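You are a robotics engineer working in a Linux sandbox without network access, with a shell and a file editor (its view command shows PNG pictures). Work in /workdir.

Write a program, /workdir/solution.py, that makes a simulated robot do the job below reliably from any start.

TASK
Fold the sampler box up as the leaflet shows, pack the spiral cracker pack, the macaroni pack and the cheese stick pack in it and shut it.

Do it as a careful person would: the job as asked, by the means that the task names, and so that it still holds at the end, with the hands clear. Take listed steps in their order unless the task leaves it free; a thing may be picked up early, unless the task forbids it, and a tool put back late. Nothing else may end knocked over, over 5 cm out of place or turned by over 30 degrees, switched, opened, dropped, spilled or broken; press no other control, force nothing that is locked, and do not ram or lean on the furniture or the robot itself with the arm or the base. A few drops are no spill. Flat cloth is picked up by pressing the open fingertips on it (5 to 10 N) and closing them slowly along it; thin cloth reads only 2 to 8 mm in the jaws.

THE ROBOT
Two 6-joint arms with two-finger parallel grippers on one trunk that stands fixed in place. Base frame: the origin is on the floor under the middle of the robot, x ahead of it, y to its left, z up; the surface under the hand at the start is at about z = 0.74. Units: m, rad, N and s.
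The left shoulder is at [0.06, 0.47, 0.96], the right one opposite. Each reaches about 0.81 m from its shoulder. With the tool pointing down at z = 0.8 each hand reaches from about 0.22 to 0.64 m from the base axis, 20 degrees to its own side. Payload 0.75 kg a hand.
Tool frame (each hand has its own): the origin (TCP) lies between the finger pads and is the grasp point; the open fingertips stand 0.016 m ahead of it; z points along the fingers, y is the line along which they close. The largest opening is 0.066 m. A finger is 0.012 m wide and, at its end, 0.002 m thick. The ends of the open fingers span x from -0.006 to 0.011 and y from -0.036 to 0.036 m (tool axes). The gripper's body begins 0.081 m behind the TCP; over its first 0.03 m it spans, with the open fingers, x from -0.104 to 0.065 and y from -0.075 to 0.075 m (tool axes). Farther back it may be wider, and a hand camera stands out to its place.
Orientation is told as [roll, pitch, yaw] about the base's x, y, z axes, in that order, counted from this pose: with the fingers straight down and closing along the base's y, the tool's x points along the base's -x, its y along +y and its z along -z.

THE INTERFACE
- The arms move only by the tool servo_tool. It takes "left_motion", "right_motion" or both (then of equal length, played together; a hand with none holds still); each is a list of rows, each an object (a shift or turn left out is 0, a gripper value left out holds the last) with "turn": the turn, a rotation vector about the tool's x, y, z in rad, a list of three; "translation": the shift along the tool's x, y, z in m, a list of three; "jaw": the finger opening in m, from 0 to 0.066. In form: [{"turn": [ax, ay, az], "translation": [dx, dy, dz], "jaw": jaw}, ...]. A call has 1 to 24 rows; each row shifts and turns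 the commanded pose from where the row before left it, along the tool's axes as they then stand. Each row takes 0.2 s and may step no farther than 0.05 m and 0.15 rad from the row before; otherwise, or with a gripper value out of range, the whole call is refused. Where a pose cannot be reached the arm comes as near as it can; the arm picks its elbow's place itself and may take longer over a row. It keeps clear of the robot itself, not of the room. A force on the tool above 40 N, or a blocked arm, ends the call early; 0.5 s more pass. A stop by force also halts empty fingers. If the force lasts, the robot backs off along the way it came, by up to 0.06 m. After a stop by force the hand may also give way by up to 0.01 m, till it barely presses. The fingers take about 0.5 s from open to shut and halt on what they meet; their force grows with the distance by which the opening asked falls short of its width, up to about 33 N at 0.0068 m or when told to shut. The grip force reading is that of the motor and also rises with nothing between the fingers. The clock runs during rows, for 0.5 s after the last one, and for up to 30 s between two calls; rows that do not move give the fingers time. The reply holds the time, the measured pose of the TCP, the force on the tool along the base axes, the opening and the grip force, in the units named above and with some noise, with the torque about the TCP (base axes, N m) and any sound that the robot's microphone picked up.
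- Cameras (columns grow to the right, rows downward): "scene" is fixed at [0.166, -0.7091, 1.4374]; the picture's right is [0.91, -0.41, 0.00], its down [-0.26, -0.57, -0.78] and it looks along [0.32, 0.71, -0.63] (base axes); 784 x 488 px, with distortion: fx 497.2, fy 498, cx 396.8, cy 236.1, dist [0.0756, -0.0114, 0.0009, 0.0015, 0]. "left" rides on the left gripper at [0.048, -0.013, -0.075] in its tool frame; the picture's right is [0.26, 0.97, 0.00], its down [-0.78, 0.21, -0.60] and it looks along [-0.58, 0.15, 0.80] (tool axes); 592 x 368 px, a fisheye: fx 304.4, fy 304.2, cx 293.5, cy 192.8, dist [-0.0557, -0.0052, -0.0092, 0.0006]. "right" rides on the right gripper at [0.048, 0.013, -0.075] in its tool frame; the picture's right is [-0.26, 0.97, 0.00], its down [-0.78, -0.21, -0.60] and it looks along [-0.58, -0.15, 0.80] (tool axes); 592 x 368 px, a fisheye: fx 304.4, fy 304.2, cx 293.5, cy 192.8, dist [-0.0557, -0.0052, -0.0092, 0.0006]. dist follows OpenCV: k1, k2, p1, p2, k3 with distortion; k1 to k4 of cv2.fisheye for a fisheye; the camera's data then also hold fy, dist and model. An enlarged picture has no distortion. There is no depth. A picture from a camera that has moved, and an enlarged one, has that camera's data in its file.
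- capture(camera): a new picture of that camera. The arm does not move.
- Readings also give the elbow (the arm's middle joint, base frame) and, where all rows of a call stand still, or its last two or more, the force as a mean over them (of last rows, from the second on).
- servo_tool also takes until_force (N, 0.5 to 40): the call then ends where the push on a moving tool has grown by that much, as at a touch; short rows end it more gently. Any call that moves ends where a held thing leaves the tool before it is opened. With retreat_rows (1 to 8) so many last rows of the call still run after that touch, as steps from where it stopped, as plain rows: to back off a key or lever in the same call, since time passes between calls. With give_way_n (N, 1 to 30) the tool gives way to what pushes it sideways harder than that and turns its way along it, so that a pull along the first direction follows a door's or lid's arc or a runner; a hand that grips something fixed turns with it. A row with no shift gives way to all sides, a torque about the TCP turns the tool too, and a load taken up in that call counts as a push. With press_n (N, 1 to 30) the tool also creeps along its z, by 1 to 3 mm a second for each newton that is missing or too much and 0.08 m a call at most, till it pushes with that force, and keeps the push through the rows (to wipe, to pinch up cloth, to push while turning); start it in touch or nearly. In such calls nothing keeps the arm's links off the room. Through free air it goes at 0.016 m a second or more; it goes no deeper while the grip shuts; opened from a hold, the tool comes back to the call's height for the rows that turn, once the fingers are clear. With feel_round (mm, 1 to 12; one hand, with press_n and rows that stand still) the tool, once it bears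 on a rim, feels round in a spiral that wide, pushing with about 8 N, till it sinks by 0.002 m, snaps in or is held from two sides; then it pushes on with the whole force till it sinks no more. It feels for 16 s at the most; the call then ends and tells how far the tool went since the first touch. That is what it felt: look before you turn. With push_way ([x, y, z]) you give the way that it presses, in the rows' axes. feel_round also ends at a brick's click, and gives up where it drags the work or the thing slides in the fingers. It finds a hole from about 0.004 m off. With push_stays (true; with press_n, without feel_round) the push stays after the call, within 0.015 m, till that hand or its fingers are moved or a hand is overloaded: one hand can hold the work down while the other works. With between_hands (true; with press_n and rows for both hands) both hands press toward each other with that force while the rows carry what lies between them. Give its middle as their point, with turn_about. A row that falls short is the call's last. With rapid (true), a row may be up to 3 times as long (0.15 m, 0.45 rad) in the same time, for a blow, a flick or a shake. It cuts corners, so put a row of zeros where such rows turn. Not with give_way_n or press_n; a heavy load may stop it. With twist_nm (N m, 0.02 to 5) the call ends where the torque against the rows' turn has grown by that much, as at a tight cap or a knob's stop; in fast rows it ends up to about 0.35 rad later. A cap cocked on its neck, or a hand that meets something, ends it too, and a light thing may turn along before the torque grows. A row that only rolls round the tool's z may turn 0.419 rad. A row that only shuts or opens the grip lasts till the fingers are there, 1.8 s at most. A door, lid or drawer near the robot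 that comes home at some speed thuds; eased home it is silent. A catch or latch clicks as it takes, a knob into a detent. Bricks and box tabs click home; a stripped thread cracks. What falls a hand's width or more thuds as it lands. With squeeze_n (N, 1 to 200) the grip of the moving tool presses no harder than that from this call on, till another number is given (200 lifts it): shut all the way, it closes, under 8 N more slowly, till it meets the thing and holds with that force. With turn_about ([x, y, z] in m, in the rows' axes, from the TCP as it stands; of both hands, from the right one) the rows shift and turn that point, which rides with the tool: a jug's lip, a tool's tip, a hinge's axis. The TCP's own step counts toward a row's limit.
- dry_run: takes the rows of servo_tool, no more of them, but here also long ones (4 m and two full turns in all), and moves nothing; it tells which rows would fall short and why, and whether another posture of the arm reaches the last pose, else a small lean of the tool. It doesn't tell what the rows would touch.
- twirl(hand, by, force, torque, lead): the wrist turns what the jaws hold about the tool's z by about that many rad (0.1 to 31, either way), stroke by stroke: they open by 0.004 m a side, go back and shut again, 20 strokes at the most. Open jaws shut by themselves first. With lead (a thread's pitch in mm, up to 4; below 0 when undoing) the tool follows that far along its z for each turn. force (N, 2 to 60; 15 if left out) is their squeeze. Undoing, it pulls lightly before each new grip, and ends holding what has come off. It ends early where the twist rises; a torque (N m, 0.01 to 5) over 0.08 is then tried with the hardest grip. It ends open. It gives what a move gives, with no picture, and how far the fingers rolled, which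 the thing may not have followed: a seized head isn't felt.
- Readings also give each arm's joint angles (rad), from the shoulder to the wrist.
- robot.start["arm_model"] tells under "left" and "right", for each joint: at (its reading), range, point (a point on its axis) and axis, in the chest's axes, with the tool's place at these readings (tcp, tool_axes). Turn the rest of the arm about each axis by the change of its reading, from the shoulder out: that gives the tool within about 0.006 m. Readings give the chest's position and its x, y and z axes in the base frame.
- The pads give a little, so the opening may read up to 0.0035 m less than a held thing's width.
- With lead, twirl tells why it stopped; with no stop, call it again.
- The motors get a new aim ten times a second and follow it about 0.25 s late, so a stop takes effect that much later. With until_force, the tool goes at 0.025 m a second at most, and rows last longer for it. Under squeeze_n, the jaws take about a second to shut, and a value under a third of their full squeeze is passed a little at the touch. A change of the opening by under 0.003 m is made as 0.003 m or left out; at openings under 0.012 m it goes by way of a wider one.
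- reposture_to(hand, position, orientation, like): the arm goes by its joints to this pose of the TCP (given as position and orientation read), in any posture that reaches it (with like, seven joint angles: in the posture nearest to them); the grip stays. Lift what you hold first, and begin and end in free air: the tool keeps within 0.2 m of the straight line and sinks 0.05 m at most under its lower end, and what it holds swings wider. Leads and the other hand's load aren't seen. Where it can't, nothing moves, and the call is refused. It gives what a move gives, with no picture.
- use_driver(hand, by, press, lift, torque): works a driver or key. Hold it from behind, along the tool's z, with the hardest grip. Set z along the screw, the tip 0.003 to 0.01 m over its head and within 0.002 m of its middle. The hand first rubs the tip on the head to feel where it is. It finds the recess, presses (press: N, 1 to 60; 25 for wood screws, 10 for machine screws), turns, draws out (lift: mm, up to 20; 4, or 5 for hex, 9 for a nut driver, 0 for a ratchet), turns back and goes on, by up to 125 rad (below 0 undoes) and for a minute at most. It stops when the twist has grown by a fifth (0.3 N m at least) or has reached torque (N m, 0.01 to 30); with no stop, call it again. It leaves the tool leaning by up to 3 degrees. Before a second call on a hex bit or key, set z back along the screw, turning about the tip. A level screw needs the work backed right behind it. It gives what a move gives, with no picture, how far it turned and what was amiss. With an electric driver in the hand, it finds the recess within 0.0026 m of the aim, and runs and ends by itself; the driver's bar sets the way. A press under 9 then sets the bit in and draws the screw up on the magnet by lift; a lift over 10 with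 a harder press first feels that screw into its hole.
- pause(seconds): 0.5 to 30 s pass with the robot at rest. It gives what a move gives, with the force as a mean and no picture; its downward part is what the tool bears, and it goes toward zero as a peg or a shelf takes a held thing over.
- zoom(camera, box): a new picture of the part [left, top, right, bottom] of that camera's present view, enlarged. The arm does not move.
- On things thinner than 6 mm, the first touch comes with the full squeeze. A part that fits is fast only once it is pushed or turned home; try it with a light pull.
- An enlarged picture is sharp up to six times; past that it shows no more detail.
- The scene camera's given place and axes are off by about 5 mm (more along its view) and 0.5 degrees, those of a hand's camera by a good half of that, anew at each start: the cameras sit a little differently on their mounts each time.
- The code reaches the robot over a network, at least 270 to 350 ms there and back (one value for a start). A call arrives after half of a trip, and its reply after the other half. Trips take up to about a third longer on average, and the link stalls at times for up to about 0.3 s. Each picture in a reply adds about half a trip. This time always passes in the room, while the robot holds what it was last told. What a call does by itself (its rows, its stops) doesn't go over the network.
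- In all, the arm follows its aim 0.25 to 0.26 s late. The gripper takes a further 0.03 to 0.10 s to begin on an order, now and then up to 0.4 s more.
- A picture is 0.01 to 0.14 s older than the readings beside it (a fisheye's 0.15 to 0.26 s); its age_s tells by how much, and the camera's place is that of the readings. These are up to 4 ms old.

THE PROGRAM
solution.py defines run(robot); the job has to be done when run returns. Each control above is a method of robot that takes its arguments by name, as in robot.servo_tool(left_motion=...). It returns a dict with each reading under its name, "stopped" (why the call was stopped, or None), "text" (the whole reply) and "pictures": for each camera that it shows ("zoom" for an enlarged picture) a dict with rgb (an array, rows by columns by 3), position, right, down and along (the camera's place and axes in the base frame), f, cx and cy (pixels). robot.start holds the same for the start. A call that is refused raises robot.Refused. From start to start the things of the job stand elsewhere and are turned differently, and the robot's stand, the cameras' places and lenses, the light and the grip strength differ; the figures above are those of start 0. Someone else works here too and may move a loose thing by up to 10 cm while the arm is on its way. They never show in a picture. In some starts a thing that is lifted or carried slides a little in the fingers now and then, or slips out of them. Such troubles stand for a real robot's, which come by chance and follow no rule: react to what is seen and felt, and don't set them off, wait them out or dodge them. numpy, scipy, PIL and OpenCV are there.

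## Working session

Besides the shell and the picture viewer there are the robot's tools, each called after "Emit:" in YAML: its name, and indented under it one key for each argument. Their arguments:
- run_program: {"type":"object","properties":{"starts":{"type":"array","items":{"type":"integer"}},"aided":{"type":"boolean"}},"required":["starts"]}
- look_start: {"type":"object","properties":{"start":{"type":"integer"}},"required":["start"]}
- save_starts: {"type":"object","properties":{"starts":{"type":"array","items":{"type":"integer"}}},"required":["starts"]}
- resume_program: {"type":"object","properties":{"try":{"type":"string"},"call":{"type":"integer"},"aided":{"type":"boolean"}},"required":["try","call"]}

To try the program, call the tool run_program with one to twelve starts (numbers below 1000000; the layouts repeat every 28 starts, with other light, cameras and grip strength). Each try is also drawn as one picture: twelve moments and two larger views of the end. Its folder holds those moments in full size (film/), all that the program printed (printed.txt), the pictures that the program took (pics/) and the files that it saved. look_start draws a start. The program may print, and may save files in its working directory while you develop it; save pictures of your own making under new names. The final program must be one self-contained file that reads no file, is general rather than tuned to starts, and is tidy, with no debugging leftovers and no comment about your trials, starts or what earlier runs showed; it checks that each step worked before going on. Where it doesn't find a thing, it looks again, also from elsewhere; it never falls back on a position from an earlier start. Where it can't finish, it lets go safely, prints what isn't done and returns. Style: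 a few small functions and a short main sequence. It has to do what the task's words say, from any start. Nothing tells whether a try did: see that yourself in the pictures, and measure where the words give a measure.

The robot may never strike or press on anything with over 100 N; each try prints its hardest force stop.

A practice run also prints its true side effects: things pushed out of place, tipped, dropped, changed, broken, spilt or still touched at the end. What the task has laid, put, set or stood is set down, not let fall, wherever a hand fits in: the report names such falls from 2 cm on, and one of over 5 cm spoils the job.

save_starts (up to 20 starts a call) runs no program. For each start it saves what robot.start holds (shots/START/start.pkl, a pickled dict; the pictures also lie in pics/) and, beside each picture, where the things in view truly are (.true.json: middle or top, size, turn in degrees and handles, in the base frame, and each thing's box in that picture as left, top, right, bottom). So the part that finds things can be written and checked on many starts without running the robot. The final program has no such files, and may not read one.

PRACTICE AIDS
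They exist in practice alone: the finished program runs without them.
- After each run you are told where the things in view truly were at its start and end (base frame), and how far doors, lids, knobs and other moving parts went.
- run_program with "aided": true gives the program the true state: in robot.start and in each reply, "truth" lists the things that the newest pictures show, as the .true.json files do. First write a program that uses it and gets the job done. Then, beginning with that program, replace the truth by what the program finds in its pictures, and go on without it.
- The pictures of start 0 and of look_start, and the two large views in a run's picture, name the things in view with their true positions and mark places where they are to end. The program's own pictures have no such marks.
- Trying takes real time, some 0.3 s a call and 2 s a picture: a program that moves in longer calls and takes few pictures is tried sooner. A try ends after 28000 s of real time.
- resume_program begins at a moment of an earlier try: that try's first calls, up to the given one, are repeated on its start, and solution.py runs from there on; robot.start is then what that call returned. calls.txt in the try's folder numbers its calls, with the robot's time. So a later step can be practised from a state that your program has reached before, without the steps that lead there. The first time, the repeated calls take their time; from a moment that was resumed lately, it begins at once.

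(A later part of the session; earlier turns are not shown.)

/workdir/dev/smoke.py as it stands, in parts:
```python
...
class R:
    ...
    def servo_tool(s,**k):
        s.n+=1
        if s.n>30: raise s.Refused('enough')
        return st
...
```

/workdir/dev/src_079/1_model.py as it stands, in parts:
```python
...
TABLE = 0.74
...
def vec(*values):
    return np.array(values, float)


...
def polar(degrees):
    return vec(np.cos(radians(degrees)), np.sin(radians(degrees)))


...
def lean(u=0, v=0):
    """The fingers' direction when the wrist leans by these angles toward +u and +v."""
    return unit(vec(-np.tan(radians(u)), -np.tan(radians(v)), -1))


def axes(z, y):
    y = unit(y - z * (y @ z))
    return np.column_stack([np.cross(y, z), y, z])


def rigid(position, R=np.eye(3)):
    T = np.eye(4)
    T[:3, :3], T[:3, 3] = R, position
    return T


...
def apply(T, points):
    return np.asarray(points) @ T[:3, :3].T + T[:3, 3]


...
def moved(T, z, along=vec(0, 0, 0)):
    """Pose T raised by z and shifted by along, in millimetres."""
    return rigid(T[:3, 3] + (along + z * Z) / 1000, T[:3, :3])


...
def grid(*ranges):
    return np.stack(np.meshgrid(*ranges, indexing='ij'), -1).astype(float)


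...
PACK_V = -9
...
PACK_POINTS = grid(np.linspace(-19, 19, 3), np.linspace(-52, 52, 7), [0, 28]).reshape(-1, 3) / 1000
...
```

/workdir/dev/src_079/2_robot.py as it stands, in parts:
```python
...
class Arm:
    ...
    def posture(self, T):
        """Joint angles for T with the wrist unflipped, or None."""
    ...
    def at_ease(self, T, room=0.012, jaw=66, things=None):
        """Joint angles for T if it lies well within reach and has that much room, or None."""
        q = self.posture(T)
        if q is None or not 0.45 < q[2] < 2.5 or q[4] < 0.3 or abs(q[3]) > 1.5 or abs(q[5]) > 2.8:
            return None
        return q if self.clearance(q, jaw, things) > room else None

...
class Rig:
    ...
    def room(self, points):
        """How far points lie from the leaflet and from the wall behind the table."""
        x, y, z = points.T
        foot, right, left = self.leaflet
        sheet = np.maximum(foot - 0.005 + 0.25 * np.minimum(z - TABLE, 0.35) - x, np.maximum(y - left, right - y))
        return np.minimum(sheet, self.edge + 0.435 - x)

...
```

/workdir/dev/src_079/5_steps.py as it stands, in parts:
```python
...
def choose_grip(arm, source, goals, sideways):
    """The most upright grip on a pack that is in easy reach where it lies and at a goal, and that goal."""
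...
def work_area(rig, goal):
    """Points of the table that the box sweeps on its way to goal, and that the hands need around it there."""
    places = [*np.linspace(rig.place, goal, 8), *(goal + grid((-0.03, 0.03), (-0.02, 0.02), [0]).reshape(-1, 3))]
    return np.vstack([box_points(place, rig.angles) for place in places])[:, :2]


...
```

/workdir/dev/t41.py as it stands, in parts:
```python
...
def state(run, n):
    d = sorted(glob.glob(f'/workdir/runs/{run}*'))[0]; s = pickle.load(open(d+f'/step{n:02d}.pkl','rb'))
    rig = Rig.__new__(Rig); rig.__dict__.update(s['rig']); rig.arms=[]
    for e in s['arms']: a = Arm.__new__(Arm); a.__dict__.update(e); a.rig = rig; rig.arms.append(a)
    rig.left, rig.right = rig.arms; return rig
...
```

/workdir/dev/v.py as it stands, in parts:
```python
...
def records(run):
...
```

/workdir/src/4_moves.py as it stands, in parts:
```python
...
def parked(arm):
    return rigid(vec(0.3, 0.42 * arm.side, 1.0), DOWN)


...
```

```bash
cd /workdir && sed -n '/^14 put/,$p' runs/081_start223/moves.txt | cut -c1-170 | head -30; cat > dev/t42.py <<'E'
import sys; sys.path.insert(0,'/workdir/dev')
from t41 import *
rig=state('081_start223',14)
for a in rig.arms: a.q=a.posture(parked(a))
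print({k:np.round(T[:3,3],3) for k,T in rig.packs.items()})
R=records('081_start223'); r=R[-1]; print({k:(np.round(T[:3,3],3),np.degrees(np.arctan2(T[1,0],T[0,0])).round()) for k,T in r['packs'].items()})
rig.packs=r['packs']; name='macaroni pack'; arm=rig.left; src=rig.packs[name]
for u in (0,8,-8,16,-16,24,-24):
    print(u,''.join('x' if any(all(arm.at_ease(moved(src@rigid(Z*(12+0.3*abs(u))/1000, axes(lean(u,v),yy)),z),0.02) is not None for z in (0,70)) for yy in (U,-U)) else '.' for v in range(-50,51,10)))
E
python3 dev/t42.py
```

```text
14 put the macaroni pack in @560 t=1297 real=1377 F=92 N=92 Ff=90 Nf=90 Fb=94 Nb=92 front=90 top=93 inner=86 Nw=97 (431,38,-1.8)
561 travel:384<look l[222 180 179] e[1 4 1] F[-10 6 -1] w65.9 g0 | F=92 N=92 Ff=90 Nf=90 Fb=94 front=90 top=93 inner=86 Nw=97 flap=56 (431,38,-1.7) 
  in box spiral [50. -9.  3.] -2 tilt 0 UNSEEN
  pack 562 macaro find_pack:982 err [-0.  -0.1  0. ] -0.6 0.78
564 travel:384<pick_up l[259 170 89] e[2 -3 5] F[3 -1 1] w65.9 g0 | F=92 N=92 Ff=90 Nf=90 Fb=94 front=90 top=93 inner=86 Nw=97 flap=56 (431,38,-1.7) 
  pack 565 macaro still_there:1227 err [ 0.4 -0.5  0. ] -0.6 0.83
  MOVED 566 macaroni pack pick_up:1248<set_aside<put_in [0.691 0.204 0.754] [0.727 0.253 0.754] 2 seen at 565
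566 pick_up:1248<set_aside l[255 174 43] e[-2 0 0] F[2 -1 2] w65.9 g0 | F=92 N=92 Ff=90 Nf=90 Fb=94 front=90 top=93 inner=86 Nw=97 flap=56 (431,38,-1.7) 
567 settle:395<pick_up l[257 171 41] e[-1 -3 -2] F[-5 1 1] w65.9 g0 | F=92 N=92 Ff=90 Nf=90 Fb=94 front=90 top=93 inner=86 Nw=97 flap=56 (431,38,-1.7) 
568 settle:395<pick_up l[258 173 41] e[0 0 -1] F[11 -4 -2] w65.9 g0 | F=92 N=92 Ff=90 Nf=90 Fb=94 front=90 top=93 inner=86 Nw=97 flap=56 (431,38,-1.7) 
569 settle:395<pick_up l[258 174 41] e[0 1 -1] F[12 -4 -2] w65.9 g0 | F=92 N=92 Ff=90 Nf=90 Fb=94 front=90 top=93 inner=86 Nw=97 flap=56 (431,38,-1.7) 
571 lift:1001<look l[258 173 94] e[1 -1 -1] F[8 -4 -2] w65.9 g0 | F=92 N=92 Ff=90 Nf=90 Fb=94 front=90 top=93 inner=86 Nw=97 flap=56 (431,38,-1.7) 
572 travel:384<look l[223 175 175] e[-0 1 -3] F[11 -4 -0] w65.9 g0 | F=92 N=92 Ff=90 Nf=90 Fb=94 front=90 top=93 inner=86 Nw=97 flap=56 (431,38,-1.6) 
  pack 573 spiral find_pack:982 err [-4.7 -4.1 -3. ] 0.9 0.62
  in box spiral [50. -9.  3.] -2 tilt 0 seen
  pack 573 macaro find_pack:982 err [-0.9 -1.9  0. ] 0.4 0.75
  TROUBLE 573 there is no way to move the macaroni pack set_aside:1308<put_in:1353 | F=92 N=92 Ff=90 Nf=90 Fb=94 front=90 top=93 inner=86 Nw=97 flap=56
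574 withdraw:1655<<module> l[222 176 175] e[-0 0 -0] F[6 -3 -0] w65.9 g0 | F=92 N=92 Ff=90 Nf=90 Fb=94 front=90 top=93 inner=86 Nw=97 flap=56 (431,38,-1.7) 
575 withdraw:1656<<module> l[207 192 207] e[-0 2 -1] F[9 -3 1] w65.9 g0 | F=92 Ff=90 Nf=90 Fb=94 front=90 top=93 inner=86 Nw=97 flap=56 (431,38,-1.6) 
576 travel:384<park l[-144 380 263] e[-1 2 3] F[4 -2 1] w65.9 g0 | Ff=90 Nf=90 front=90 top=93 inner=86 Fw=97 Nw=97 flap=56 (431,38,-1.6) 
577 travel:384<look l[2 -8 147] e[1 1 -0] F[-7 6 1] w65.9 g0 | F=92 N=92 Ff=90 Nf=90 Fb=94 Nb=92 front=90 top=93 inner=86 (431,38,-1.7) 
  fit 578 inspect:887<<module> 0.8 m113 w0.00 m113 w0.00 err [0.4 0.8 0.1] 
579 travel:384<look l[261 228 176] e[2 3 -2] F[-10 2 -1] w65.9 g0 | F=92 Ff=90 Nf=90 Fb=94 front=90 top=93 inner=86 Nw=97 flap=56 (431,38,-1.6) 
  pack 580 spiral find_pack:982 err [-2.7 -4.5 -3. ] 0.9 0.57
  in box spiral [ 51. -10.   3.] -2 tilt 0 seen
  pack 580 macaro find_pack:982 err [ 0.4 -0.6  0. ] 0.4 0.79
  TROUBLE 580 there is no way to move the macaroni pack set_aside:1308<put_in:1353 | F=92 Ff=90 Nf=90 Fb=94 front=90 top=93 inner=86 Nw=97 flap=56
581 withdraw:1655<<module> l[261 227 176] e[0 -1 0] F[-7 1 -0] w65.9 g0 | F=92 Ff=90 Nf=90 Fb=94 front=90 top=93 inner=86 Nw=97 flap=56 (431,38,-1.6) 
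582 withdraw:1656<<module> l[244 242 203] e[-1 -1 -7] F[12 -3 0] w65.9 g0 | F=92 Ff=90 Nf=90 front=90 top=93 inner=86 Fw=97 Nw=97 flap=56 (431,38,-1.6) 
583 travel:384<park l[-144 377 262] e[-2 0 2] F[5 0 0] w65.9 g0 | Ff=90 Nf=90 front=90 top=93 inner=86 Fw=97 Nw=97 flap=56 (431,38,-1.6) 
{'macaroni pack': array([0.69, 0.21, 0.74]), 'cheese stick pack': array([ 0.58, -0.39,  0.74]), 'spiral cracker pack': array([0.48, 0.03, 0.74])}
{'macaroni pack': (array([0.73, 0.26, 0.74]), np.float64(104.0)), 'cheese stick pack': (array([ 0.58, -0.39,  0.74]), np.float64(-71.0)), 'spiral cracker pack': (array([0.48, 0.02, 0.74]), np.float64(-3.0))}
0 ...........
8 .........xx
-8 ...........
16 .........xx
-16 ...........
24 ........xx.
-24 ...........
```

```bash
cd /workdir && cat > dev/t43.py <<'E'
# coverage of displaced packs over all layouts
import sys, json; sys.path.insert(0,'/workdir/dev')
from t41 import *
import v as VV
runs={}
for d in sorted(glob.glob('/workdir/runs/0[78]*')):
    if os.path.exists(d+'/step13.pkl') and os.path.exists(d+'/step02.pkl') and int(d.split('/')[-1][:3])>=75: runs[int(d.split('start')[1])%28]=os.path.basename(d)
def spots_for(rig,name,area):
    here = rig.packs[name]; side = np.sign(here[1, 3])
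    spots = grid(rig.edge + np.arange(0.075, 0.37, 0.015), side * np.arange(0.2, 0.62, 0.015), [TABLE]).reshape(-1, 3)
    others = [apply(T, PACK_POINTS)[:, :2] for pack, T in rig.packs.items() if pack != name]
    free = ((cdist(spots[:, :2], area).min(1) > 0.09) & (cdist(spots[:, :2], np.vstack(others)).min(1) > 0.09) &
            (rig.ends[0] + 0.075 < spots[:, 1]) & (spots[:, 1] < rig.ends[1] - 0.075) & (rig.room(spots) > 0.11) &
            (norm(spots[:, :2] - (0.06, 0.47 * side), axis=1) < 0.53) & (spots[:, 0] > 0.3))
    return [rigid(s,here[:3,:3]) for s in sorted(spots[free], key=lambda spot: norm(spot - here[:3, 3]))[:12:2]]
def cases(part):
    rnd=np.random.default_rng(1)
    for lay,run in sorted(runs.items())[part::2]:
        rig=state(run,13); first=state(run,2)
        L=[t for r in records(run) for n,t in r['truth'].items() if 'leaflet' in n][-1]
        rig.leaflet=(rig.leaflet[0],L['centre'][1]-.21,L['centre'][1]+.21)
        for a in rig.arms: a.q=a.posture(parked(a))
        for name,T0 in first.packs.items():
            for k in range(10):
                T=T0.copy(); T[:2,3]+=polar(36*k+rnd.uniform(0,36))*rnd.uniform(.05,.1); P=apply(T,PACK_POINTS)
                ok=P[:,0].min()>rig.edge and P[:,0].max()<rig.edge+.43 and P[:,1].min()>rig.ends[0] and P[:,1].max()<rig.ends[1] and rig.room(P).min()>0
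                if ok: rig.packs={**first.packs,name:T}; yield lay,rig,name,T
if __name__=='__main__':
    n=bad=0
    for lay,rig,name,T in cases(int(sys.argv[1])):
        arm=rig.left if T[1,3]>0 else rig.right; n+=1
        if choose_grip(arm,T,[rig.box @ rigid(vec(0,PACK_V,3)/1000)],[0]): continue
        goals=spots_for(rig,name,work_area(rig,rig.place))
        if not choose_grip(arm,T,goals,(0,8,-8,16,-16,24,-24)):
            bad+=1; print(lay,name[:6],np.round(T[:2,3],3),round(np.degrees(np.arctan2(T[1,0],T[0,0]))),'d %.3f'%norm(T[:2,3]-(0.06,0.47*arm.side)),'edge %.2f'%rig.edge,'room %.3f'%rig.room(T[None,:3,3])[0],'goals',len(goals),flush=True)
    print(len(runs),'layouts',n,'cases',bad,'bad')
E
(timeout 550 python3 dev/t43.py 0 > /tmp/a.txt 2>&1 & timeout 550 python3 dev/t43.py 1 > /tmp/b.txt 2>&1; wait); cat /tmp/a.txt /tmp/b.txt
```

```text
0 spiral [0.72 0.42] -10 d 0.659 edge 0.32 room 0.034 goals 6
0 spiral [0.7  0.33] -10 d 0.656 edge 0.32 room 0.052 goals 6
6 spiral [0.58 0.19] -49 d 0.590 edge 0.26 room 0.038 goals 6
14 cheese [ 0.62 -0.36] -123 d 0.573 edge 0.31 room 0.040 goals 6
23 spiral [0.64 0.4 ] -173 d 0.584 edge 0.26 room 0.055 goals 6
23 spiral [0.65 0.3 ] -173 d 0.610 edge 0.26 room 0.048 goals 6
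27 macaro [0.73 0.16] 121 d 0.736 edge 0.36 room 0.034 goals 6
23 layouts 317 cases 7 bad
17 spiral [0.61 0.27] 154 d 0.585 edge 0.31 room 0.037 goals 6
17 spiral [0.7  0.33] 154 d 0.654 edge 0.31 room 0.051 goals 6
19 spiral [0.6  0.17] 124 d 0.619 edge 0.31 room 0.035 goals 6
24 cheese [ 0.24 -0.39] 4 d 0.194 edge 0.21 room 0.303 goals 6
23 layouts 281 cases 4 bad
```

```bash
cd /workdir && awk '$1+0>=98 && $1+0<=140 || /^  (fit|MOVED|TROUBLE) (9[89]|1[0-3][0-9]) /' runs/081_start224/moves.txt | cut -c1-190
```

```text
98 pinch:1154<break_in l[109 48 16] e[5 3 1] F[10 -8 16] w53.9 g8 | F=36 (387,37,1.4) 
99 pinch:1157<break_in l[114 51 38] e[1 3 0] F[1 -1 -5] w66.1 g0 | F=13 (384,37,2.8) 
  fit 100 locate:902<seen_angle 1.0 m44 w0.00 err [-0.2  0.8 -0.3] F=12/13
101 pinch:1150<break_in l[111 47 10] e[-0 2 0] F[-7 5 1] w66.1 g0 | F=13 (384,37,2.8) 
102 settle:395<pinch l[115 44 12] e[4 -1 2] F[-7 6 2] w66.1 g0 | F=13 (384,37,2.8) 
103 settle:395<pinch l[111 47 8] e[-0 2 -2] F[5 -5 -2] w66.1 g0 | F=13 (384,37,2.8) 
104 settle:395<pinch l[111 44 9] e[-1 -1 -0] F[6 -5 -4] w66.1 g0 | F=13 (384,37,2.8) 
105 bear:1013<pinch l[111 45 2] e[-1 0 -0] F[-0 2 30] w65.8 g0 | F=13 (384,37,2.8) 
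106 pinch:1153<break_in l[108 45 3] e[0 0 -0] F[7 -5 23] w58.4 g11 | F=14 (385,37,2.8) 
107 pinch:1154<break_in l[104 45 18] e[2 0 1] F[10 -8 17] w50.8 g7 | F=51 (385,37,3.0) 
108 pinch:1157<break_in l[109 46 41] e[1 1 1] F[2 -3 -3] w66.1 g0 | F=21 (380,38,4.4) 
  fit 109 locate:902<seen_angle FAIL m21 w0.14 err [ 6.2 -3.7 -1.9] F=21?/21
110 lift:1001<look l[107 48 94] e[-2 2 -1] F[0 -0 -3] w66.1 g0 | F=21 (380,38,4.4) 
111 travel:384<look l[-10 29 157] e[-4 4 -2] F[3 -4 -3] w66.1 g0 | F=21 (380,38,4.4) 
  fit 112 inspect:887<locate 0.5 m97 w0.00 m97 w0.00 err [-0.  -0.9 -0.1] F=14/21
113 travel:384<locate l[114 44 73] e[1 2 3] F[-3 5 1] w66.1 g0 | F=21 (381,38,4.5) 
114 pinch:1150<break_in l[111 43 8] e[-1 -2 -0] F[-7 6 2] w66.1 g0 | F=21 (381,38,4.5) 
115 settle:395<pinch l[111 44 6] e[-1 -1 -3] F[7 -7 -3] w66.1 g0 | F=21 (381,38,4.5) 
116 settle:395<pinch l[109 46 7] e[-2 1 -2] F[4 -4 -3] w66.1 g0 | F=21 (381,38,4.5) 
117 settle:395<pinch l[112 45 9] e[1 0 1] F[7 -6 -2] w66.1 g0 | F=21 (381,38,4.5) 
118 bear:1013<pinch l[111 45 3] e[-1 0 1] F[-7 4 26] w65.5 g0 | F=21 (381,38,4.5) 
119 pinch:1153<break_in l[111 46 2] e[4 1 0] F[8 -6 19] w50.0 g11 | F=21 (384,39,3.8) 
120 pinch:1154<break_in l[106 51 16] e[4 6 -2] F[7 -6 14] w43.0 g10 | F=55 (381,39,5.7) 
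121 pinch:1157<break_in l[111 51 43] e[1 -0 5] F[1 -4 -3] w65.8 g0 | F=24 (381,39,5.9) 
  fit 122 locate:902<seen_angle 1.7 m41 w0.00 err [-0.1 -2.2 -0.3] F=31/24
123 stand_up:1186<fold_side l[114 45 15] e[3 -0 6] F[-6 6 2] w65.8 g0 | F=24 (381,39,5.9) 
124 settle:395<stand_up l[113 45 12] e[2 -0 3] F[-5 5 2] w65.8 g0 | F=24 (381,39,5.9) 
125 settle:395<stand_up l[110 46 8] e[-1 1 -1] F[2 -1 2] w65.8 g0 | F=24 (381,39,5.9) 
126 settle:395<stand_up l[112 45 9] e[1 -0 0] F[-6 6 1] w65.8 g0 | F=24 (381,39,5.9) 
127 stand_up:1193<fold_side l[63 57 30] e[8 12 -7] F[8 -4 -3] w66.1 g1 | F=60 back=1 (368,41,11.5) 
  MOVED 128 sampler box fold_side:1384<traced<<module> [0.361 0.042 0.743] [0.308 0.005 0.741] 15 seen at 127
128 fold_side:1384<traced l[13 50 13] e[-6 5 -8] F[-0 -0 1] w65.8 g0 | F=26 (315,4,25.9) 
129 fold_side:1386<traced l[7 53 5] e[-12 8 -16] F[3 0 11] w65.8 g1 | F=25 (311,2,26.7) 
130 fold_side:1386<traced l[7 53 5] e[-12 8 -16] F[2 3 15] w66.1 g1 | F=25 (311,2,26.7) 
131 fold_side:1386<traced l[7 53 4] e[-12 8 -17] F[2 3 19] w66.1 g0 | F=25 (311,2,26.7) 
132 fold_side:1386<traced l[6 54 3] e[-13 9 -17] F[5 2 24] w66.1 g1 | F=25 (311,2,26.7) 
134 ease_back:1200<fold_side l[63 47 79] e[-1 2 -3] F[1 0 -2] w65.8 g0 | F=25 (311,2,26.7) 
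135 lift:1001<look l[63 50 91] e[-0 3 -4] F[-1 -0 -3] w65.8 g0 | F=25 (311,2,26.7) 
136 travel:384<look l[14 40 127] e[-1 3 -3] F[4 -4 -2] w65.8 g0 | F=25 (311,2,26.7) 
  fit 137 inspect:887<check FAIL m10 w0.84 m27 w0.18 err [ 95.7 -12.4 -21.1] F=94?/25 Ff=-42?/0 Fb=-42?/0
138 travel:384<look l[-87 20 164] e[4 4 -2] F[0 -1 -3] w65.8 g0 | F=25 (311,2,26.7) 
  fit 139 inspect:887<check 1.0 m13 w0.45 m86 w0.00 err [ 0.9 -1.1 -0.1] F=58/25 Ff=-3/0 Fb=-36?/0
  TROUBLE 139 the far side stands at 58 degrees check:911<fold_side:1391 | F=25
140 withdraw:1655<<module> l[9 53 163] e[5 1 -1] F[1 -5 -1] w65.8 g0 | F=25 (311,2,26.7) 
```

```bash
cd /workdir && grep -n "^15 put" runs/081_start229/moves.txt; sed -n '/^15 put/,/^16 raise/p' runs/081_start229/moves.txt | cut -c1-150 | sed 's/| .*//' | head -70
```

```text
518:15 put the cheese stick pack in @539 t=1190 real=1316 F=92 N=91 Nf=90 Fb=93 Nb=94 front=90 top=93 inner=86 back=1 Nw=97 (403,37,-1.7)
15 put the cheese stick pack in @539 t=1190 real=1316 F=92 N=91 Nf=90 Fb=93 Nb=94 front=90 top=93 inner=86 back=1 Nw=97 (403,37,-1.7)
541 travel:384<park l[-110 379 265] e[1 -0 5] F[3 -1 2] w65.9 g0 
542 travel:384<look r[143 -378 174] e[-1 -1 -4] F[-7 -1 -0] w65.9 g0 
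  in box spiral [ 49. -13.   3.] -3 tilt 0 UNSEEN
  in box macaro [-45. -11.   3.] 0 tilt 0 UNSEEN
  pack 543 cheese find_pack:982 err [0.2 0.8 0. ] -0.1 0.85
544 travel:384<pick_up r[174 -371 79] e[-1 0 -3] F[-7 -3 1] w65.9 g0 
  pack 545 cheese still_there:1227 err [1.2 0.4 0. ] 0.9 0.87
546 pick_up:1248<put_in r[175 -371 36] e[-1 1 -4] F[1 0 2] w65.9 g0 
547 settle:395<pick_up r[174 -372 35] e[-2 0 -5] F[8 3 -2] w65.9 g0 
548 settle:395<pick_up r[175 -375 40] e[-0 -3 0] F[1 2 -3] w65.9 g0 
549 settle:395<pick_up r[178 -373 41] e[2 -1 1] F[4 2 -2] w65.9 g0 
  pack 550 cheese still_there:1227 err [1.3 0.2 0. ] 0.9 0.86
551 pick_up:1251<put_in r[178 -370 16] e[2 2 4] F[1 -0 2] w65.9 g0 
552 close_on:1043<pick_up r[177 -371 15] e[1 1 3] F[-3 -1 2] w37.3 g16 
  STOP 553 carry:1269<put_in stopped in row 3 (right hand): the held thing left the tool; the commanded pose is now the measured one
554 carry:1269<put_in r[175 -372 86] e[-1 0 -1] F[-7 -2 1] w0.0 g25 l[-111 380 261] e[0 1 1] F[-3 2 -2] w65.9 g0 
554 carry:1269<put_in r[175 -372 86] e[-1 0 -1] F[-7 -2 1] w0.0 g25 
  TROUBLE 554 the cheese stick pack slipped out of the fingers carry:1270<put_in:1357 
555 withdraw:1655<<module> r[176 -372 86] e[1 -0 0] F[0 0 2] w20.0 g0 
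556 withdraw:1656<<module> r[175 -364 124] e[-0 1 -2] F[-1 0 -3] w20.0 g0 
557 travel:384<park r[-93 -461 260] e[-1 -1 0] F[4 2 2] w20.0 g0 
558 travel:384<look l[-1 -9 139] e[-2 -0 -8] F[-6 4 0] w65.9 g0 
  fit 559 inspect:887<<module> 0.6 m102 w0.00 m101 w0.00 err [-1.4  0.3  0.2] 
560 travel:384<park l[-113 378 262] e[-2 -2 2] F[4 -1 1] w65.9 g0 
561 travel:384<look r[151 -373 175] e[3 3 -3] F[-7 -0 -1] w65.9 g0 
  in box spiral [ 50. -13.   3.] -2 tilt 0 UNSEEN
  in box macaro [-44. -11.   3.] 1 tilt 0 UNSEEN
  pack 562 cheese find_pack:982 err [-0.2  0.5  0. ] 0.4 0.81
563 travel:384<pick_up r[177 -358 83] e[-0 0 1] F[-9 -3 1] w65.9 g0 
  pack 564 cheese still_there:1227 err [ 2.2 -0.5  0. ] 0.4 0.87
565 pick_up:1248<put_in r[179 -358 40] e[-1 2 -0] F[1 0 3] w65.9 g0 
566 settle:395<pick_up r[179 -361 38] e[-1 -1 -2] F[-9 -2 1] w65.9 g0 
567 settle:395<pick_up r[180 -359 37] e[-0 1 -3] F[6 2 -2] w65.9 g0 
568 settle:395<pick_up r[179 -359 37] e[-1 1 -3] F[9 3 -2] w65.9 g0 
  pack 569 cheese still_there:1227 err [1.1 1.3 0. ] 0.4 0.85
570 pick_up:1251<put_in r[181 -359 14] e[2 -1 2] F[-0 -0 2] w65.9 g0 
571 close_on:1043<pick_up r[179 -359 11] e[0 -1 -1] F[-2 -1 2] w37.3 g13 
572 carry:1269<put_in r[178 -359 86] e[-1 -1 -1] F[-0 -0 -3] w37.3 g13 
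574 travel:384<carry r[2 -12 102] e[2 -3 3] F[-5 -9 -1] w37.3 g12 
  fit 575 locate:902<carry 1.0 m39 w0.00 err [ 0.2 -0.8  0.2] 
576 carry:1275<put_in r[-0 -11 74] e[-0 -2 0] F[-0 0 1] w37.3 g13 
577 settle:395<carry r[0 -9 73] e[0 0 -1] F[-6 -6 0] w37.3 g13 
578 settle:395<carry r[2 -9 71] e[2 -0 -3] F[6 8 -2] w37.3 g12 
579 settle:395<carry r[0 -12 72] e[0 -3 -2] F[-2 -2 -2] w37.3 g13 
580 set_down:1259<carry r[1 -8 20] e[1 1 0] F[-2 -2 2] w37.3 g13 
581 set_down:1260<carry r[1 -8 20] e[1 1 -0] F[-2 -3 2] w42.4 g0 
582 put_in:1361<traced r[1 -10 96] e[1 -1 -3] F[1 0 -1] w42.4 g0 
583 travel:384<look r[-4 -11 147] e[-0 0 -0] F[2 6 -2] w65.9 g0 
  fit 584 inspect:887<put_in 0.6 m139 w0.00 m142 w0.00 err [-0.4  0.6  0.2] 
586 travel:384<park r[-96 -458 264] e[-6 2 4] F[4 2 1] w65.9 g0 
587 travel:384<look l[-27 -9 179] e[1 0 -7] F[-7 7 -2] w65.9 g0 
  pack 588 spiral find_pack:982 err [ 0.4  0.8 -3. ] 0.9 0.67
  in box spiral [ 51. -13.   3.] -2 tilt 0 seen
  pack 588 macaro find_pack:982 err [ 0.4  1.  -3. ] 0.4 0.79
  in box macaro [-51. -11.   3.] 0 tilt 0 seen
  pack 588 cheese find_pack:982 err [ 0.4 -0.2 -3. ] 0.4 0.85
  in box cheese [ 1. -9.  3.] 180 tilt 0 seen
16 raise the lid @588 t=1296 real=1383 F=92 N=91 Nf=90 Fb=93 Nb=94 front=90 top=93 inner=86 back=1 Nw=97 (403,37,-1.7)
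```

```bash
cd /workdir && awk '$1+0>=78 && $1+0<=98 || /^  (fit|MOVED|TROUBLE) (7[89]|8[0-9]|9[0-7]) /' runs/081_start224/moves.txt | cut -c1-190; awk '$1+0>=141 && $1+0<=190 || /^  (fit|MOVED|TROUBLE) (1[4-8][0-9]) /' runs/081_start224/moves.txt | cut -c1-190 | grep -v settle
```

```text
78 settle:395<press r[0 -51 8] e[0 -1 -2] F[2 4 -0] w38.1 g0 |  (385,36,0.8) 
79 settle:395<press r[-0 -52 9] e[-0 -2 -1] F[4 5 -3] w38.1 g0 |  (385,36,0.8) 
80 settle:395<press r[1 -51 9] e[1 -1 -1] F[5 6 -3] w38.1 g0 |  (385,36,0.8) 
81 bear:1013<press r[1 -51 3] e[1 -1 -1] F[1 -2 24] w38.1 g0 |  (385,36,0.8) 
82 travel:384<stand_up l[111 43 67] e[-2 -2 -3] F[-7 7 1] w66.1 g0 |  (385,36,0.8) 
  fit 83 locate:902<seen_angle 0.7 m82 w0.00 err [ 0.5  1.2 -0. ] 
84 pinch:1150<break_in l[109 45 5] e[-3 0 -4] F[-6 4 1] w66.1 g0 |  (385,36,0.8) 
85 settle:395<pinch l[110 45 6] e[-2 0 -4] F[4 -4 -2] w66.1 g0 |  (385,36,0.8) 
86 settle:395<pinch l[111 45 6] e[-0 -0 -3] F[6 -5 -3] w66.1 g0 |  (385,36,0.8) 
87 settle:395<pinch l[110 45 9] e[-2 0 0] F[2 -1 -3] w66.1 g0 |  (385,36,0.8) 
88 bear:1013<pinch l[111 46 3] e[-1 1 1] F[-8 5 29] w65.1 g0 |  (385,36,0.8) 
89 pinch:1153<break_in l[110 47 2] e[2 2 -0] F[5 -4 20] w56.3 g9 |  (385,36,0.8) 
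90 pinch:1154<break_in l[94 49 6] e[-10 4 -9] F[-7 2 19] w12.3 g1 | F=6 (385,36,1.0) 
91 pinch:1157<break_in l[103 35 58] e[5 -14 30] F[0 -0 -3] w66.1 g0 | F=6 (384,36,1.3) 
  fit 92 locate:902<seen_angle 0.9 m51 w0.00 err [-0.3  1.5 -0.1] F=4/6
93 pinch:1150<break_in l[118 32 42] e[7 -13 33] F[-7 6 2] w66.1 g0 | F=6 (384,36,1.3) 
94 settle:395<pinch l[114 39 21] e[3 -6 12] F[-0 -1 2] w66.1 g0 | F=6 (384,36,1.3) 
95 settle:395<pinch l[112 45 9] e[0 0 0] F[-3 2 1] w66.1 g0 | F=6 (384,36,1.3) 
96 bear:1013<pinch l[111 46 2] e[-0 1 0] F[-6 4 30] w65.1 g0 | F=6 (384,36,1.3) 
97 pinch:1153<break_in l[113 47 3] e[5 2 0] F[10 -7 21] w57.4 g11 | F=6 (388,37,0.8) 
98 pinch:1154<break_in l[109 48 16] e[5 3 1] F[10 -8 16] w53.9 g8 | F=36 (387,37,1.4) 
141 withdraw:1656<<module> l[4 64 201] e[3 2 -2] F[1 0 -3] w65.8 g0 | F=25 (311,2,26.7) 
142 travel:384<park l[173 380 253] e[-4 1 -7] F[3 -3 1] w65.8 g0 | F=25 (311,2,26.7) 
143 withdraw:1655<<module> r[83 -36 47] e[23 9 42] F[0 -0 -3] w38.1 g0 | F=25 (311,2,26.7) 
144 withdraw:1656<<module> r[73 -53 81] e[19 5 39] F[6 3 -3] w38.1 g0 | F=25 (311,2,26.7) 
145 travel:384<park r[-206 -370 265] e[-7 2 5] F[4 0 3] w38.1 g0 |  (311,2,26.8) 
146 travel:384<look l[3 -12 148] e[-1 -1 1] F[-1 9 0] w65.8 g0 | F=25 (311,2,26.7) 
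  fit 147 inspect:887<<module> 0.7 m114 w0.00 m114 w0.00 err [ 4.   0.1 -0.8] F=55/25 Fb=-15/0
148 travel:384<park l[166 383 255] e[-3 2 -5] F[3 -3 1] w65.8 g0 |  (311,2,26.8) 
149 travel:384<drag l[47 37 76] e[-3 -3 2] F[-1 6 1] w65.8 g0 | F=25 (311,2,26.7) 
150 travel:384<drag r[14 -188 103] e[14 12 29] F[-6 -1 1] w66.1 g0 | F=25 (311,2,26.8) 
  fit 151 locate:902<drag 0.4 m103 w0.00 err [ 0.2 -0.7 -0.5] F=55/25 Fb=-15/0
152 drag:1075<bring_box l[49 39 4] e[-1 -1 0] F[1 3 21] w0.0 g23 r[7 -191 11] e[7 9 7] F[-0 -0 2] w0.0 g23 | F=25 (311,2,26.8) 
153 drag:1083<bring_box l[90 28 4] e[-5 -7 1] F[-8 5 12] w0.0 g22 r[-18 -167 6] e[-10 20 2] F[5 2 -3] w0.0 g23 | F=25 (377,7,16.3) 
154 drag:1085<bring_box l[44 29 91] e[-2 -3 -3] F[1 -1 -3] w0.0 g23 r[-9 -172 118] e[5 11 23] F[0 0 -3] w0.0 g23 | F=25 (378,7,16.2) 
155 travel:384<park r[-89 -459 263] e[-7 -5 3] F[4 2 2] w0.0 g23 | F=25 (378,7,16.3) 
156 travel:384<look l[-1 -10 143] e[-2 -2 -4] F[7 -6 -2] w66.1 g0 | F=25 (378,7,16.2) 
  fit 157 inspect:887<drag 0.5 m8 w0.58 m83 w0.00 err [ 0.4 -1.3 -0.2] F=52/25 Fb=-15/0
158 travel:384<park l[37 420 255] e[-3 0 -5] F[4 -2 1] w66.1 g0 |  (378,7,16.3) 
159 travel:384<drag l[47 154 76] e[-3 -6 2] F[-3 5 1] w66.1 g0 | F=25 (378,7,16.3) 
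160 travel:384<drag r[9 -186 93] e[9 14 20] F[-6 -2 0] w66.1 g0 |  (378,7,16.3) 
  fit 161 locate:902<drag 0.5 m82 w0.00 err [-0.7 -0.6 -0.4] Fb=-15/0
162 drag:1075<bring_box l[45 156 3] e[-5 -4 -0] F[-1 -0 19] w0.0 g23 r[0 -190 4] e[0 10 1] F[2 0 4] w0.0 g23 |  (378,7,16.3) 
163 drag:1083<bring_box l[69 154 3] e[-6 -10 -0] F[-8 1 13] w0.0 g23 r[-32 -168 4] e[-9 17 1] F[6 1 2] w0.0 g23 |  (387,25,2.9) 
164 drag:1085<bring_box l[42 142 92] e[-3 -6 -1] F[1 0 -4] w0.0 g23 r[-7 -175 108] e[3 9 14] F[-0 0 -4] w0.0 g23 |  (387,25,2.8) 
165 travel:384<park r[-88 -461 260] e[-5 -7 -0] F[4 0 2] w0.0 g23 | F=25 (387,25,2.8) 
166 travel:384<look l[-4 -11 147] e[-3 -2 0] F[-4 4 2] w66.1 g0 | F=25 (387,25,2.7) 
  fit 167 inspect:887<drag 0.4 m59 w0.00 m61 w0.00 err [ 0.2 -0.4  0.2] F=51/25 Fb=-15/0
168 travel:384<park l[-69 402 256] e[-2 3 -4] F[3 -2 1] w66.1 g0 |  (387,25,2.8) 
169 travel:384<hold r[3 -37 91] e[3 13 17] F[-5 -5 1] w38.1 g0 | F=25 (387,25,2.8) 
  fit 170 locate:902<hold 1.9 m44 w0.00 err [ 0.9 -0.8 -0.2] F=52/25 Fb=-15/0
171 press:1024<hold r[3 -40 22] e[3 10 11] F[-1 1 2] w38.1 g0 | F=25 (387,25,2.8) 
175 bear:1013<press r[0 -50 3] e[0 0 -0] F[1 0 29] w37.8 g0 | F=25 (387,25,2.8) 
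176 travel:384<stand_up l[109 37 72] e[-4 -8 2] F[-8 7 1] w66.1 g0 | F=25 (387,25,2.8) 
  fit 177 locate:902<seen_angle 1.3 m56 w0.00 err [1.5 0.4 0.3] F=33/25 Fb=-15/0
178 stand_up:1186<fold_side l[110 40 12] e[-1 -5 3] F[-7 7 2] w66.1 g0 | F=25 (387,25,2.8) 
182 stand_up:1193<fold_side l[59 48 38] e[4 3 1] F[10 -8 -3] w66.1 g0 | F=83 (387,25,2.8) 
183 fold_side:1384<traced l[29 48 28] e[10 3 7] F[6 -0 11] w66.1 g0 | F=137 Ff=-4 Fb=-4 (387,25,2.8) 
184 fold_side:1386<traced l[25 49 23] e[6 4 2] F[5 1 20] w66.1 g0 | F=147 Ff=-26 Fb=-26 (387,25,2.8) 
185 fold_side:1386<traced l[21 49 17] e[2 4 -4] F[9 -3 19] w66.1 g0 | F=160 Ff=-72 Fb=-72 (387,25,2.8) 
187 ease_back:1200<fold_side l[64 48 82] e[0 3 -0] F[0 -1 -4] w66.1 g0 | F=95 Ff=-44 Fb=-44 (387,25,2.9) 
188 travel:384<look l[15 42 130] e[-0 6 0] F[4 -4 -2] w66.1 g0 | F=95 Ff=-44 Fb=-44 (387,25,2.9) 
  fit 189 inspect:887<check 0.4 m138 w0.00 m138 w0.00 err [0.9 0.8 0.1] F=95/95 Ff=-43/-44 Fb=-43/-44
190 travel:384<park l[-71 402 253] e[-4 4 -7] F[4 -1 0] w66.1 g0 | F=95 Ff=-44 Fb=-44 (387,25,2.9) 
```

```bash
cd /workdir && grep -n "STOP\|  !" runs/081_*/moves.txt | cut -c1-220; sed -n 86,95p runs/081_start224/calls.txt | cut -c1-200; cut -c1-900 runs/081_start224/stops.txt | head -40
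```

```text
runs/081_start220/moves.txt:272:  STOP 301 roll_inner_wall:1491<lock_front stopped in row 4 (left hand): the held thing left the tool; the commanded pose is now the measured one
runs/081_start222/moves.txt:407:  STOP 435 drag:1083<bring_box stopped in row 4 (right hand): the force on the tool passed its limit at 40 N (the readings are from after the stop); the commanded pose is now the me
runs/081_start223/moves.txt:596:STOPPED 608 there is no way to move the macaroni pack
runs/081_start224/moves.txt:332:  STOP 358 roll_inner_wall:1491<lock_front stopped in row 4 (left hand): the held thing left the tool; the commanded pose is now the measured one
runs/081_start226/moves.txt:271:  STOP 299 press_tabs_home:1460<roll_inner_wall stopped in row 2 (right hand): the force on the tool passed its limit at 40 N (the readings are from after the stop); the commanded pose is 
runs/081_start228/moves.txt:260:  STOP 286 roll_inner_wall:1491<lock_front stopped in row 4 (left hand): the held thing left the tool; the commanded pose is now the measured one
runs/081_start229/moves.txt:533:  STOP 553 carry:1269<put_in stopped in row 3 (right hand): the held thing left the tool; the commanded pose is now the measured one
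runs/081_start230/moves.txt:285:  STOP 318 roll_inner_wall:1491<lock_front stopped in row 4 (left hand): the held thing left the tool; the commanded pose is now the measured one
runs/081_start231/moves.txt:300:  STOP 325 press_tabs_home:1460<roll_inner_wall stopped in row 2 (left hand): the force on the tool passed its limit at 40 N (the readings are from after the stop); the commanded pose is n
86 203.5 s servo_tool
87 204.6 s servo_tool
88 206.0 s servo_tool
89 207.9 s servo_tool
90 212.2 s servo_tool
91 215.4 s servo_tool
92 215.8 s capture
93 217.9 s servo_tool
94 219.0 s servo_tool
95 220.1 s servo_tool
358 time_s: 843.9
left_position: [0.431, 0.1169, 0.7906]
left_orientation: [-0.244, 0.007, -0.084]
left_ft_force: [0.3, 0.2, -0.5]
left_wrist_torque: [-0.07, -0.06, 0.1]
left_gripper_width: 0.0248
left_grasp_force: 4.9
left_joint angles: [0.681, 0.689, 0.0, 1.48, 0.274, 0.857, 0.428]
left_elbow: [0.2439, 0.321, 1.1541]
right_position: [0.3993, -0.0871, 0.7671]
right_orientation: [-0.106, 0.496, -1.738]
right_ft_force: [-3.5, -2.6, 4.8]
right_wrist_torque: [0.04, -0.2, -0.03]
right_gripper_width: 0.0444
right_grasp_force: 0.2
right_joint angles: [0.693, 0.686, 0.0, 1.672, 0.757, 0.6, 1.808]
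right_elbow: [0.2419, -0.319, 1.1541]
left joints allow a turn about the tool's z of: [3.491, -2.618]
chest position: [-0.0002, -0.0001, 0.96]
chest axes: [[1.0, 0.0, 0.0001], [0.0, 1.0, 0.0], [-0.0001, 0.0, 1.0]]
stopped in row 4 (left hand): the held thing left the tool; the commanded pose is now the measured one {'left_motion': [{'translation': [-0.0003577102333383597, 0.001520735207048013, 0.002652824690735911], 'turn': [-0.0376220933303589, 0.0017296010337483762, -0.0015689659159028888], 'jaw': 0.031751096134555866}, {'translation': [-0.00038044846527302, 0.0013779884491656874, 0.002690526183321773], 'turn': [-0.03746309925468119, 0.0016505936330755912, -0.0015567721325906417], 'jaw': 0.031751096134555866}, {'translation': [-0.0005447487556863861, 0.0017338050151238585, 0.00219890257991584], 'turn': [-0.055864048008228674, 0.0023492811205532106, -0.0023472409001631593], 'jaw': 0.026630005729004584}, {'translation': [-0.0005577538782446378, 0.00150320324346434, 0.002267846818531649], 'turn': [-0.05543831025064944, 0.002311159045322584, -0.002301813907894779], 'jaw': 0.026630005729004584}, {'tr
```

```bash
cd /workdir && cat > solution.py <<'E'
def run(robot):
    print(robot.start['stopped']); print(robot.start['text']); print(list(robot.start))
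    print(robot.servo_tool(left_motion=[{}]*3, right_motion=[{}]*3)['text'])
E
```

```text
(no output)
```

Emit:
resume_program:
  try: "runs/081_start224"
  call: 90

```text
start 224: the program ran to its end; ended at 215 s after 1 calls; force stops 0; side effects: sampler is still touched; sampler left side is still touched; picture: runs/082_start224/film.png
truly, at the start (base frame, m): sampler box middle [0.502, 0.015, 0.741], turned 178.0 degrees; spiral cracker pack middle [0.637, 0.355, 0.754], turned -7.0 degrees; sampler box inside top [0.502, 0.014, 0.743], turned 178.0 degrees; macaroni pack middle [0.499, 0.334, 0.754], turned 33.0 degrees; cheese stick pack middle [0.508, -0.405, 0.754], turned -83.0 degrees; sampler box right back ear middle [0.387, -0.088, 0.741], turned to 0.0 degrees (shut 90.0, open 0.0); sampler box right lid wing middle [0.395, -0.194, 0.741], turned to 0.0 degrees (shut 90.0, open 0.0); sampler box right side middle [0.39, 0.018, 0.741], turned to 0.0 degrees (shut 90.0, open 0.0); sampler box right front ear middle [0.393, 0.126, 0.741], turned to -0.0 degrees (shut 90.0, open 0.0); sampler box back wall middle [0.499, -0.092, 0.741], turned to -0.0 degrees (shut 90.0, open 0.0); sampler box lid middle [0.496, -0.194, 0.741], turned to 0.0 degrees (shut 90.0, open 0.0); sampler box wall top middle [0.506, 0.152, 0.741], turned to -0.0 degrees (shut 90.0, open 0.0); sampler box inner wall middle [0.506, 0.18, 0.741], turned to -0.0 degrees (shut 90.0, open 0.0); sampler box leaflet middle [0.689, -0.097, 0.89], turned -91.0 degrees; sampler box lid flap middle [0.494, -0.291, 0.741], turned to 0.0 degrees (shut 90.0, open 0.0); sampler box front wall middle [0.505, 0.123, 0.741], turned to -0.0 degrees (shut 90.0, open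 0.0)
truly, at the end (base frame, m): sampler box middle [0.378, 0.037, 0.741], turned -179.0 degrees; spiral cracker pack middle [0.637, 0.355, 0.754], turned -7.0 degrees; sampler box inside top [0.378, 0.036, 0.743], turned -179.0 degrees; macaroni pack middle [0.499, 0.334, 0.754], turned 33.0 degrees; cheese stick pack middle [0.508, -0.405, 0.754], turned -83.0 degrees; sampler box back wall middle [0.38, -0.07, 0.742], turned to 0.3 degrees (shut 90.0, open 0.0); sampler box left side middle [0.49, 0.039, 0.744], turned to 5.8 degrees (shut 90.0, open 0.0); sampler box left front ear middle [0.489, 0.146, 0.744], turned to 0.1 degrees (shut 90.0, open 0.0); sampler box front wall middle [0.377, 0.145, 0.742], turned to 0.8 degrees (shut 90.0, open 0.0); sampler box wall top middle [0.377, 0.173, 0.742], turned to -0.1 degrees (shut 90.0, open 0.0); sampler box left back ear middle [0.491, -0.068, 0.744], turned to 0.1 degrees (shut 90.0, open 0.0); sampler box right back ear middle [0.268, -0.071, 0.742], turned to 0.0 degrees (shut 90.0, open 0.0); sampler box right side middle [0.266, 0.036, 0.742], turned to 0.0 degrees (shut 90.0, open 0.0); sampler box inner wall middle [0.376, 0.202, 0.743], turned to 0.1 degrees (shut 90.0, open 0.0); sampler box lid middle [0.381, -0.172, 0.742], turned to -0.4 degrees (shut 90.0, open 0.0); sampler box left lid wing middle [0.482, -0.174, 0.742], turned to 0.2 degrees (shut 90.0, open 0.0)
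truly, parts that move: sampler box right back ear turns from 90 (shut) to 0 (open) degrees: 0 at the start, 0 to 0 on the way, 0 at the end; sampler box right lid wing turns from 90 (shut) to 0 (open) degrees: 0 at the start, 0 to 0.3 on the way, 0.3 at the end; sampler box right side turns from 90 (shut) to 0 (open) degrees: 0 at the start, 0 to 0 on the way, 0 at the end; sampler box right front ear turns from 90 (shut) to 0 (open) degrees: -0 at the start, -0 to 0.1 on the way, 0.1 at the end; sampler box back wall turns from 90 (shut) to 0 (open) degrees: -0 at the start, -0.1 to 0.3 on the way, 0.3 at the end; sampler box lid turns from 90 (shut) to 0 (open) degrees: 0 at the start, -0.4 to 0.1 on the way, -0.4 at the end; sampler box wall top turns from 90 (shut) to 0 (open) degrees: -0 at the start, -0.2 to -0 on the way, -0.1 at the end; sampler box inner wall turns from 90 (shut) to 0 (open) degrees: -0 at the start, -0 to 0.2 on the way, 0.1 at the end
None
time_s: 212.2
left_position: [0.4693, 0.0994, 0.7569]
left_orientation: [-0.377, 0.051, 1.447]
left_ft_force: [-6.1, 1.9, 19.5]
left_wrist_torque: [-0.05, 0.28, 0.0]
left_gripper_width: 0.0123
left_grasp_force: 1.1
left_joint angles: [0.806, 0.784, 0.0, 1.464, -0.356, 0.595, 2.529]
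left_elbow: [0.2361, 0.287, 1.1301]
right_position: [0.3892, -0.0219, 0.766]
right_orientation: [-0.105, 0.405, -1.749]
right_ft_force: [0.6, -1.1, 21.7]
right_wrist_torque: [0.1, -0.1, 0.08]
right_gripper_width: 0.0381
right_grasp_force: 0.1
right_joint angles: [0.831, 0.798, 0.0, 1.408, 0.482, 0.698, 2.222]
right_elbow: [0.2331, -0.2809, 1.127]
left joints allow a turn about the tool's z of: [5.585, -0.524]
chest position: [-0.0006, 0.0, 0.96]
chest axes: [[1.0, 0.0, 0.0006], [0.0, 1.0, 0.0], [-0.0006, 0.0, 1.0]]
['stopped', 'text', 'time_s', 'left_position', 'left_orientation', 'left_ft_force', 'left_wrist_torque', 'left_gripper_width', 'left_grasp_force', 'left_joint angles', 'left_elbow', 'right_position', 'right_orientation', 'right_ft_force', 'right_wrist_torque', 'right_gripper_width', 'right_grasp_force', 'right_joint angles', 'right_elbow', "left joints allow a turn about the tool's z of", 'chest position', 'chest axes', 'pictures', 'arm_model']
time_s: 214.3
left_position: [0.4652, 0.0982, 0.7554]
left_orientation: [-0.37, 0.045, 1.445]
left_ft_force: [-2.2, 0.5, 1.5]
left_mean force: [-2.1, 1.7, 2.24]
left_wrist_torque: [-0.06, -0.02, 0.06]
left_gripper_width: 0.0
left_grasp_force: 22.7
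left_joint angles: [0.813, 0.785, 0.0, 1.466, -0.353, 0.6, 2.529]
left_elbow: [0.235, 0.285, 1.1299]
right_position: [0.3892, -0.0217, 0.7669]
right_orientation: [-0.107, 0.407, -1.752]
right_ft_force: [0.4, 0.8, 1.8]
right_mean force: [0.61, 0.03, 2.92]
right_wrist_torque: [-0.07, 0.08, 0.03]
right_gripper_width: 0.0381
right_grasp_force: 0.1
right_joint angles: [0.829, 0.798, 0.0, 1.408, 0.483, 0.702, 2.224]
right_elbow: [0.2331, -0.2809, 1.127]
left joints allow a turn about the tool's z of: [5.585, -0.524]
right joints allow a turn about the tool's z of: [0.698, -5.236]
chest position: [-0.0002, 0.0, 0.96]
chest axes: [[1.0, 0.0, 0.0001], [0.0, 1.0, 0.0], [-0.0001, 0.0, 1.0]]
```

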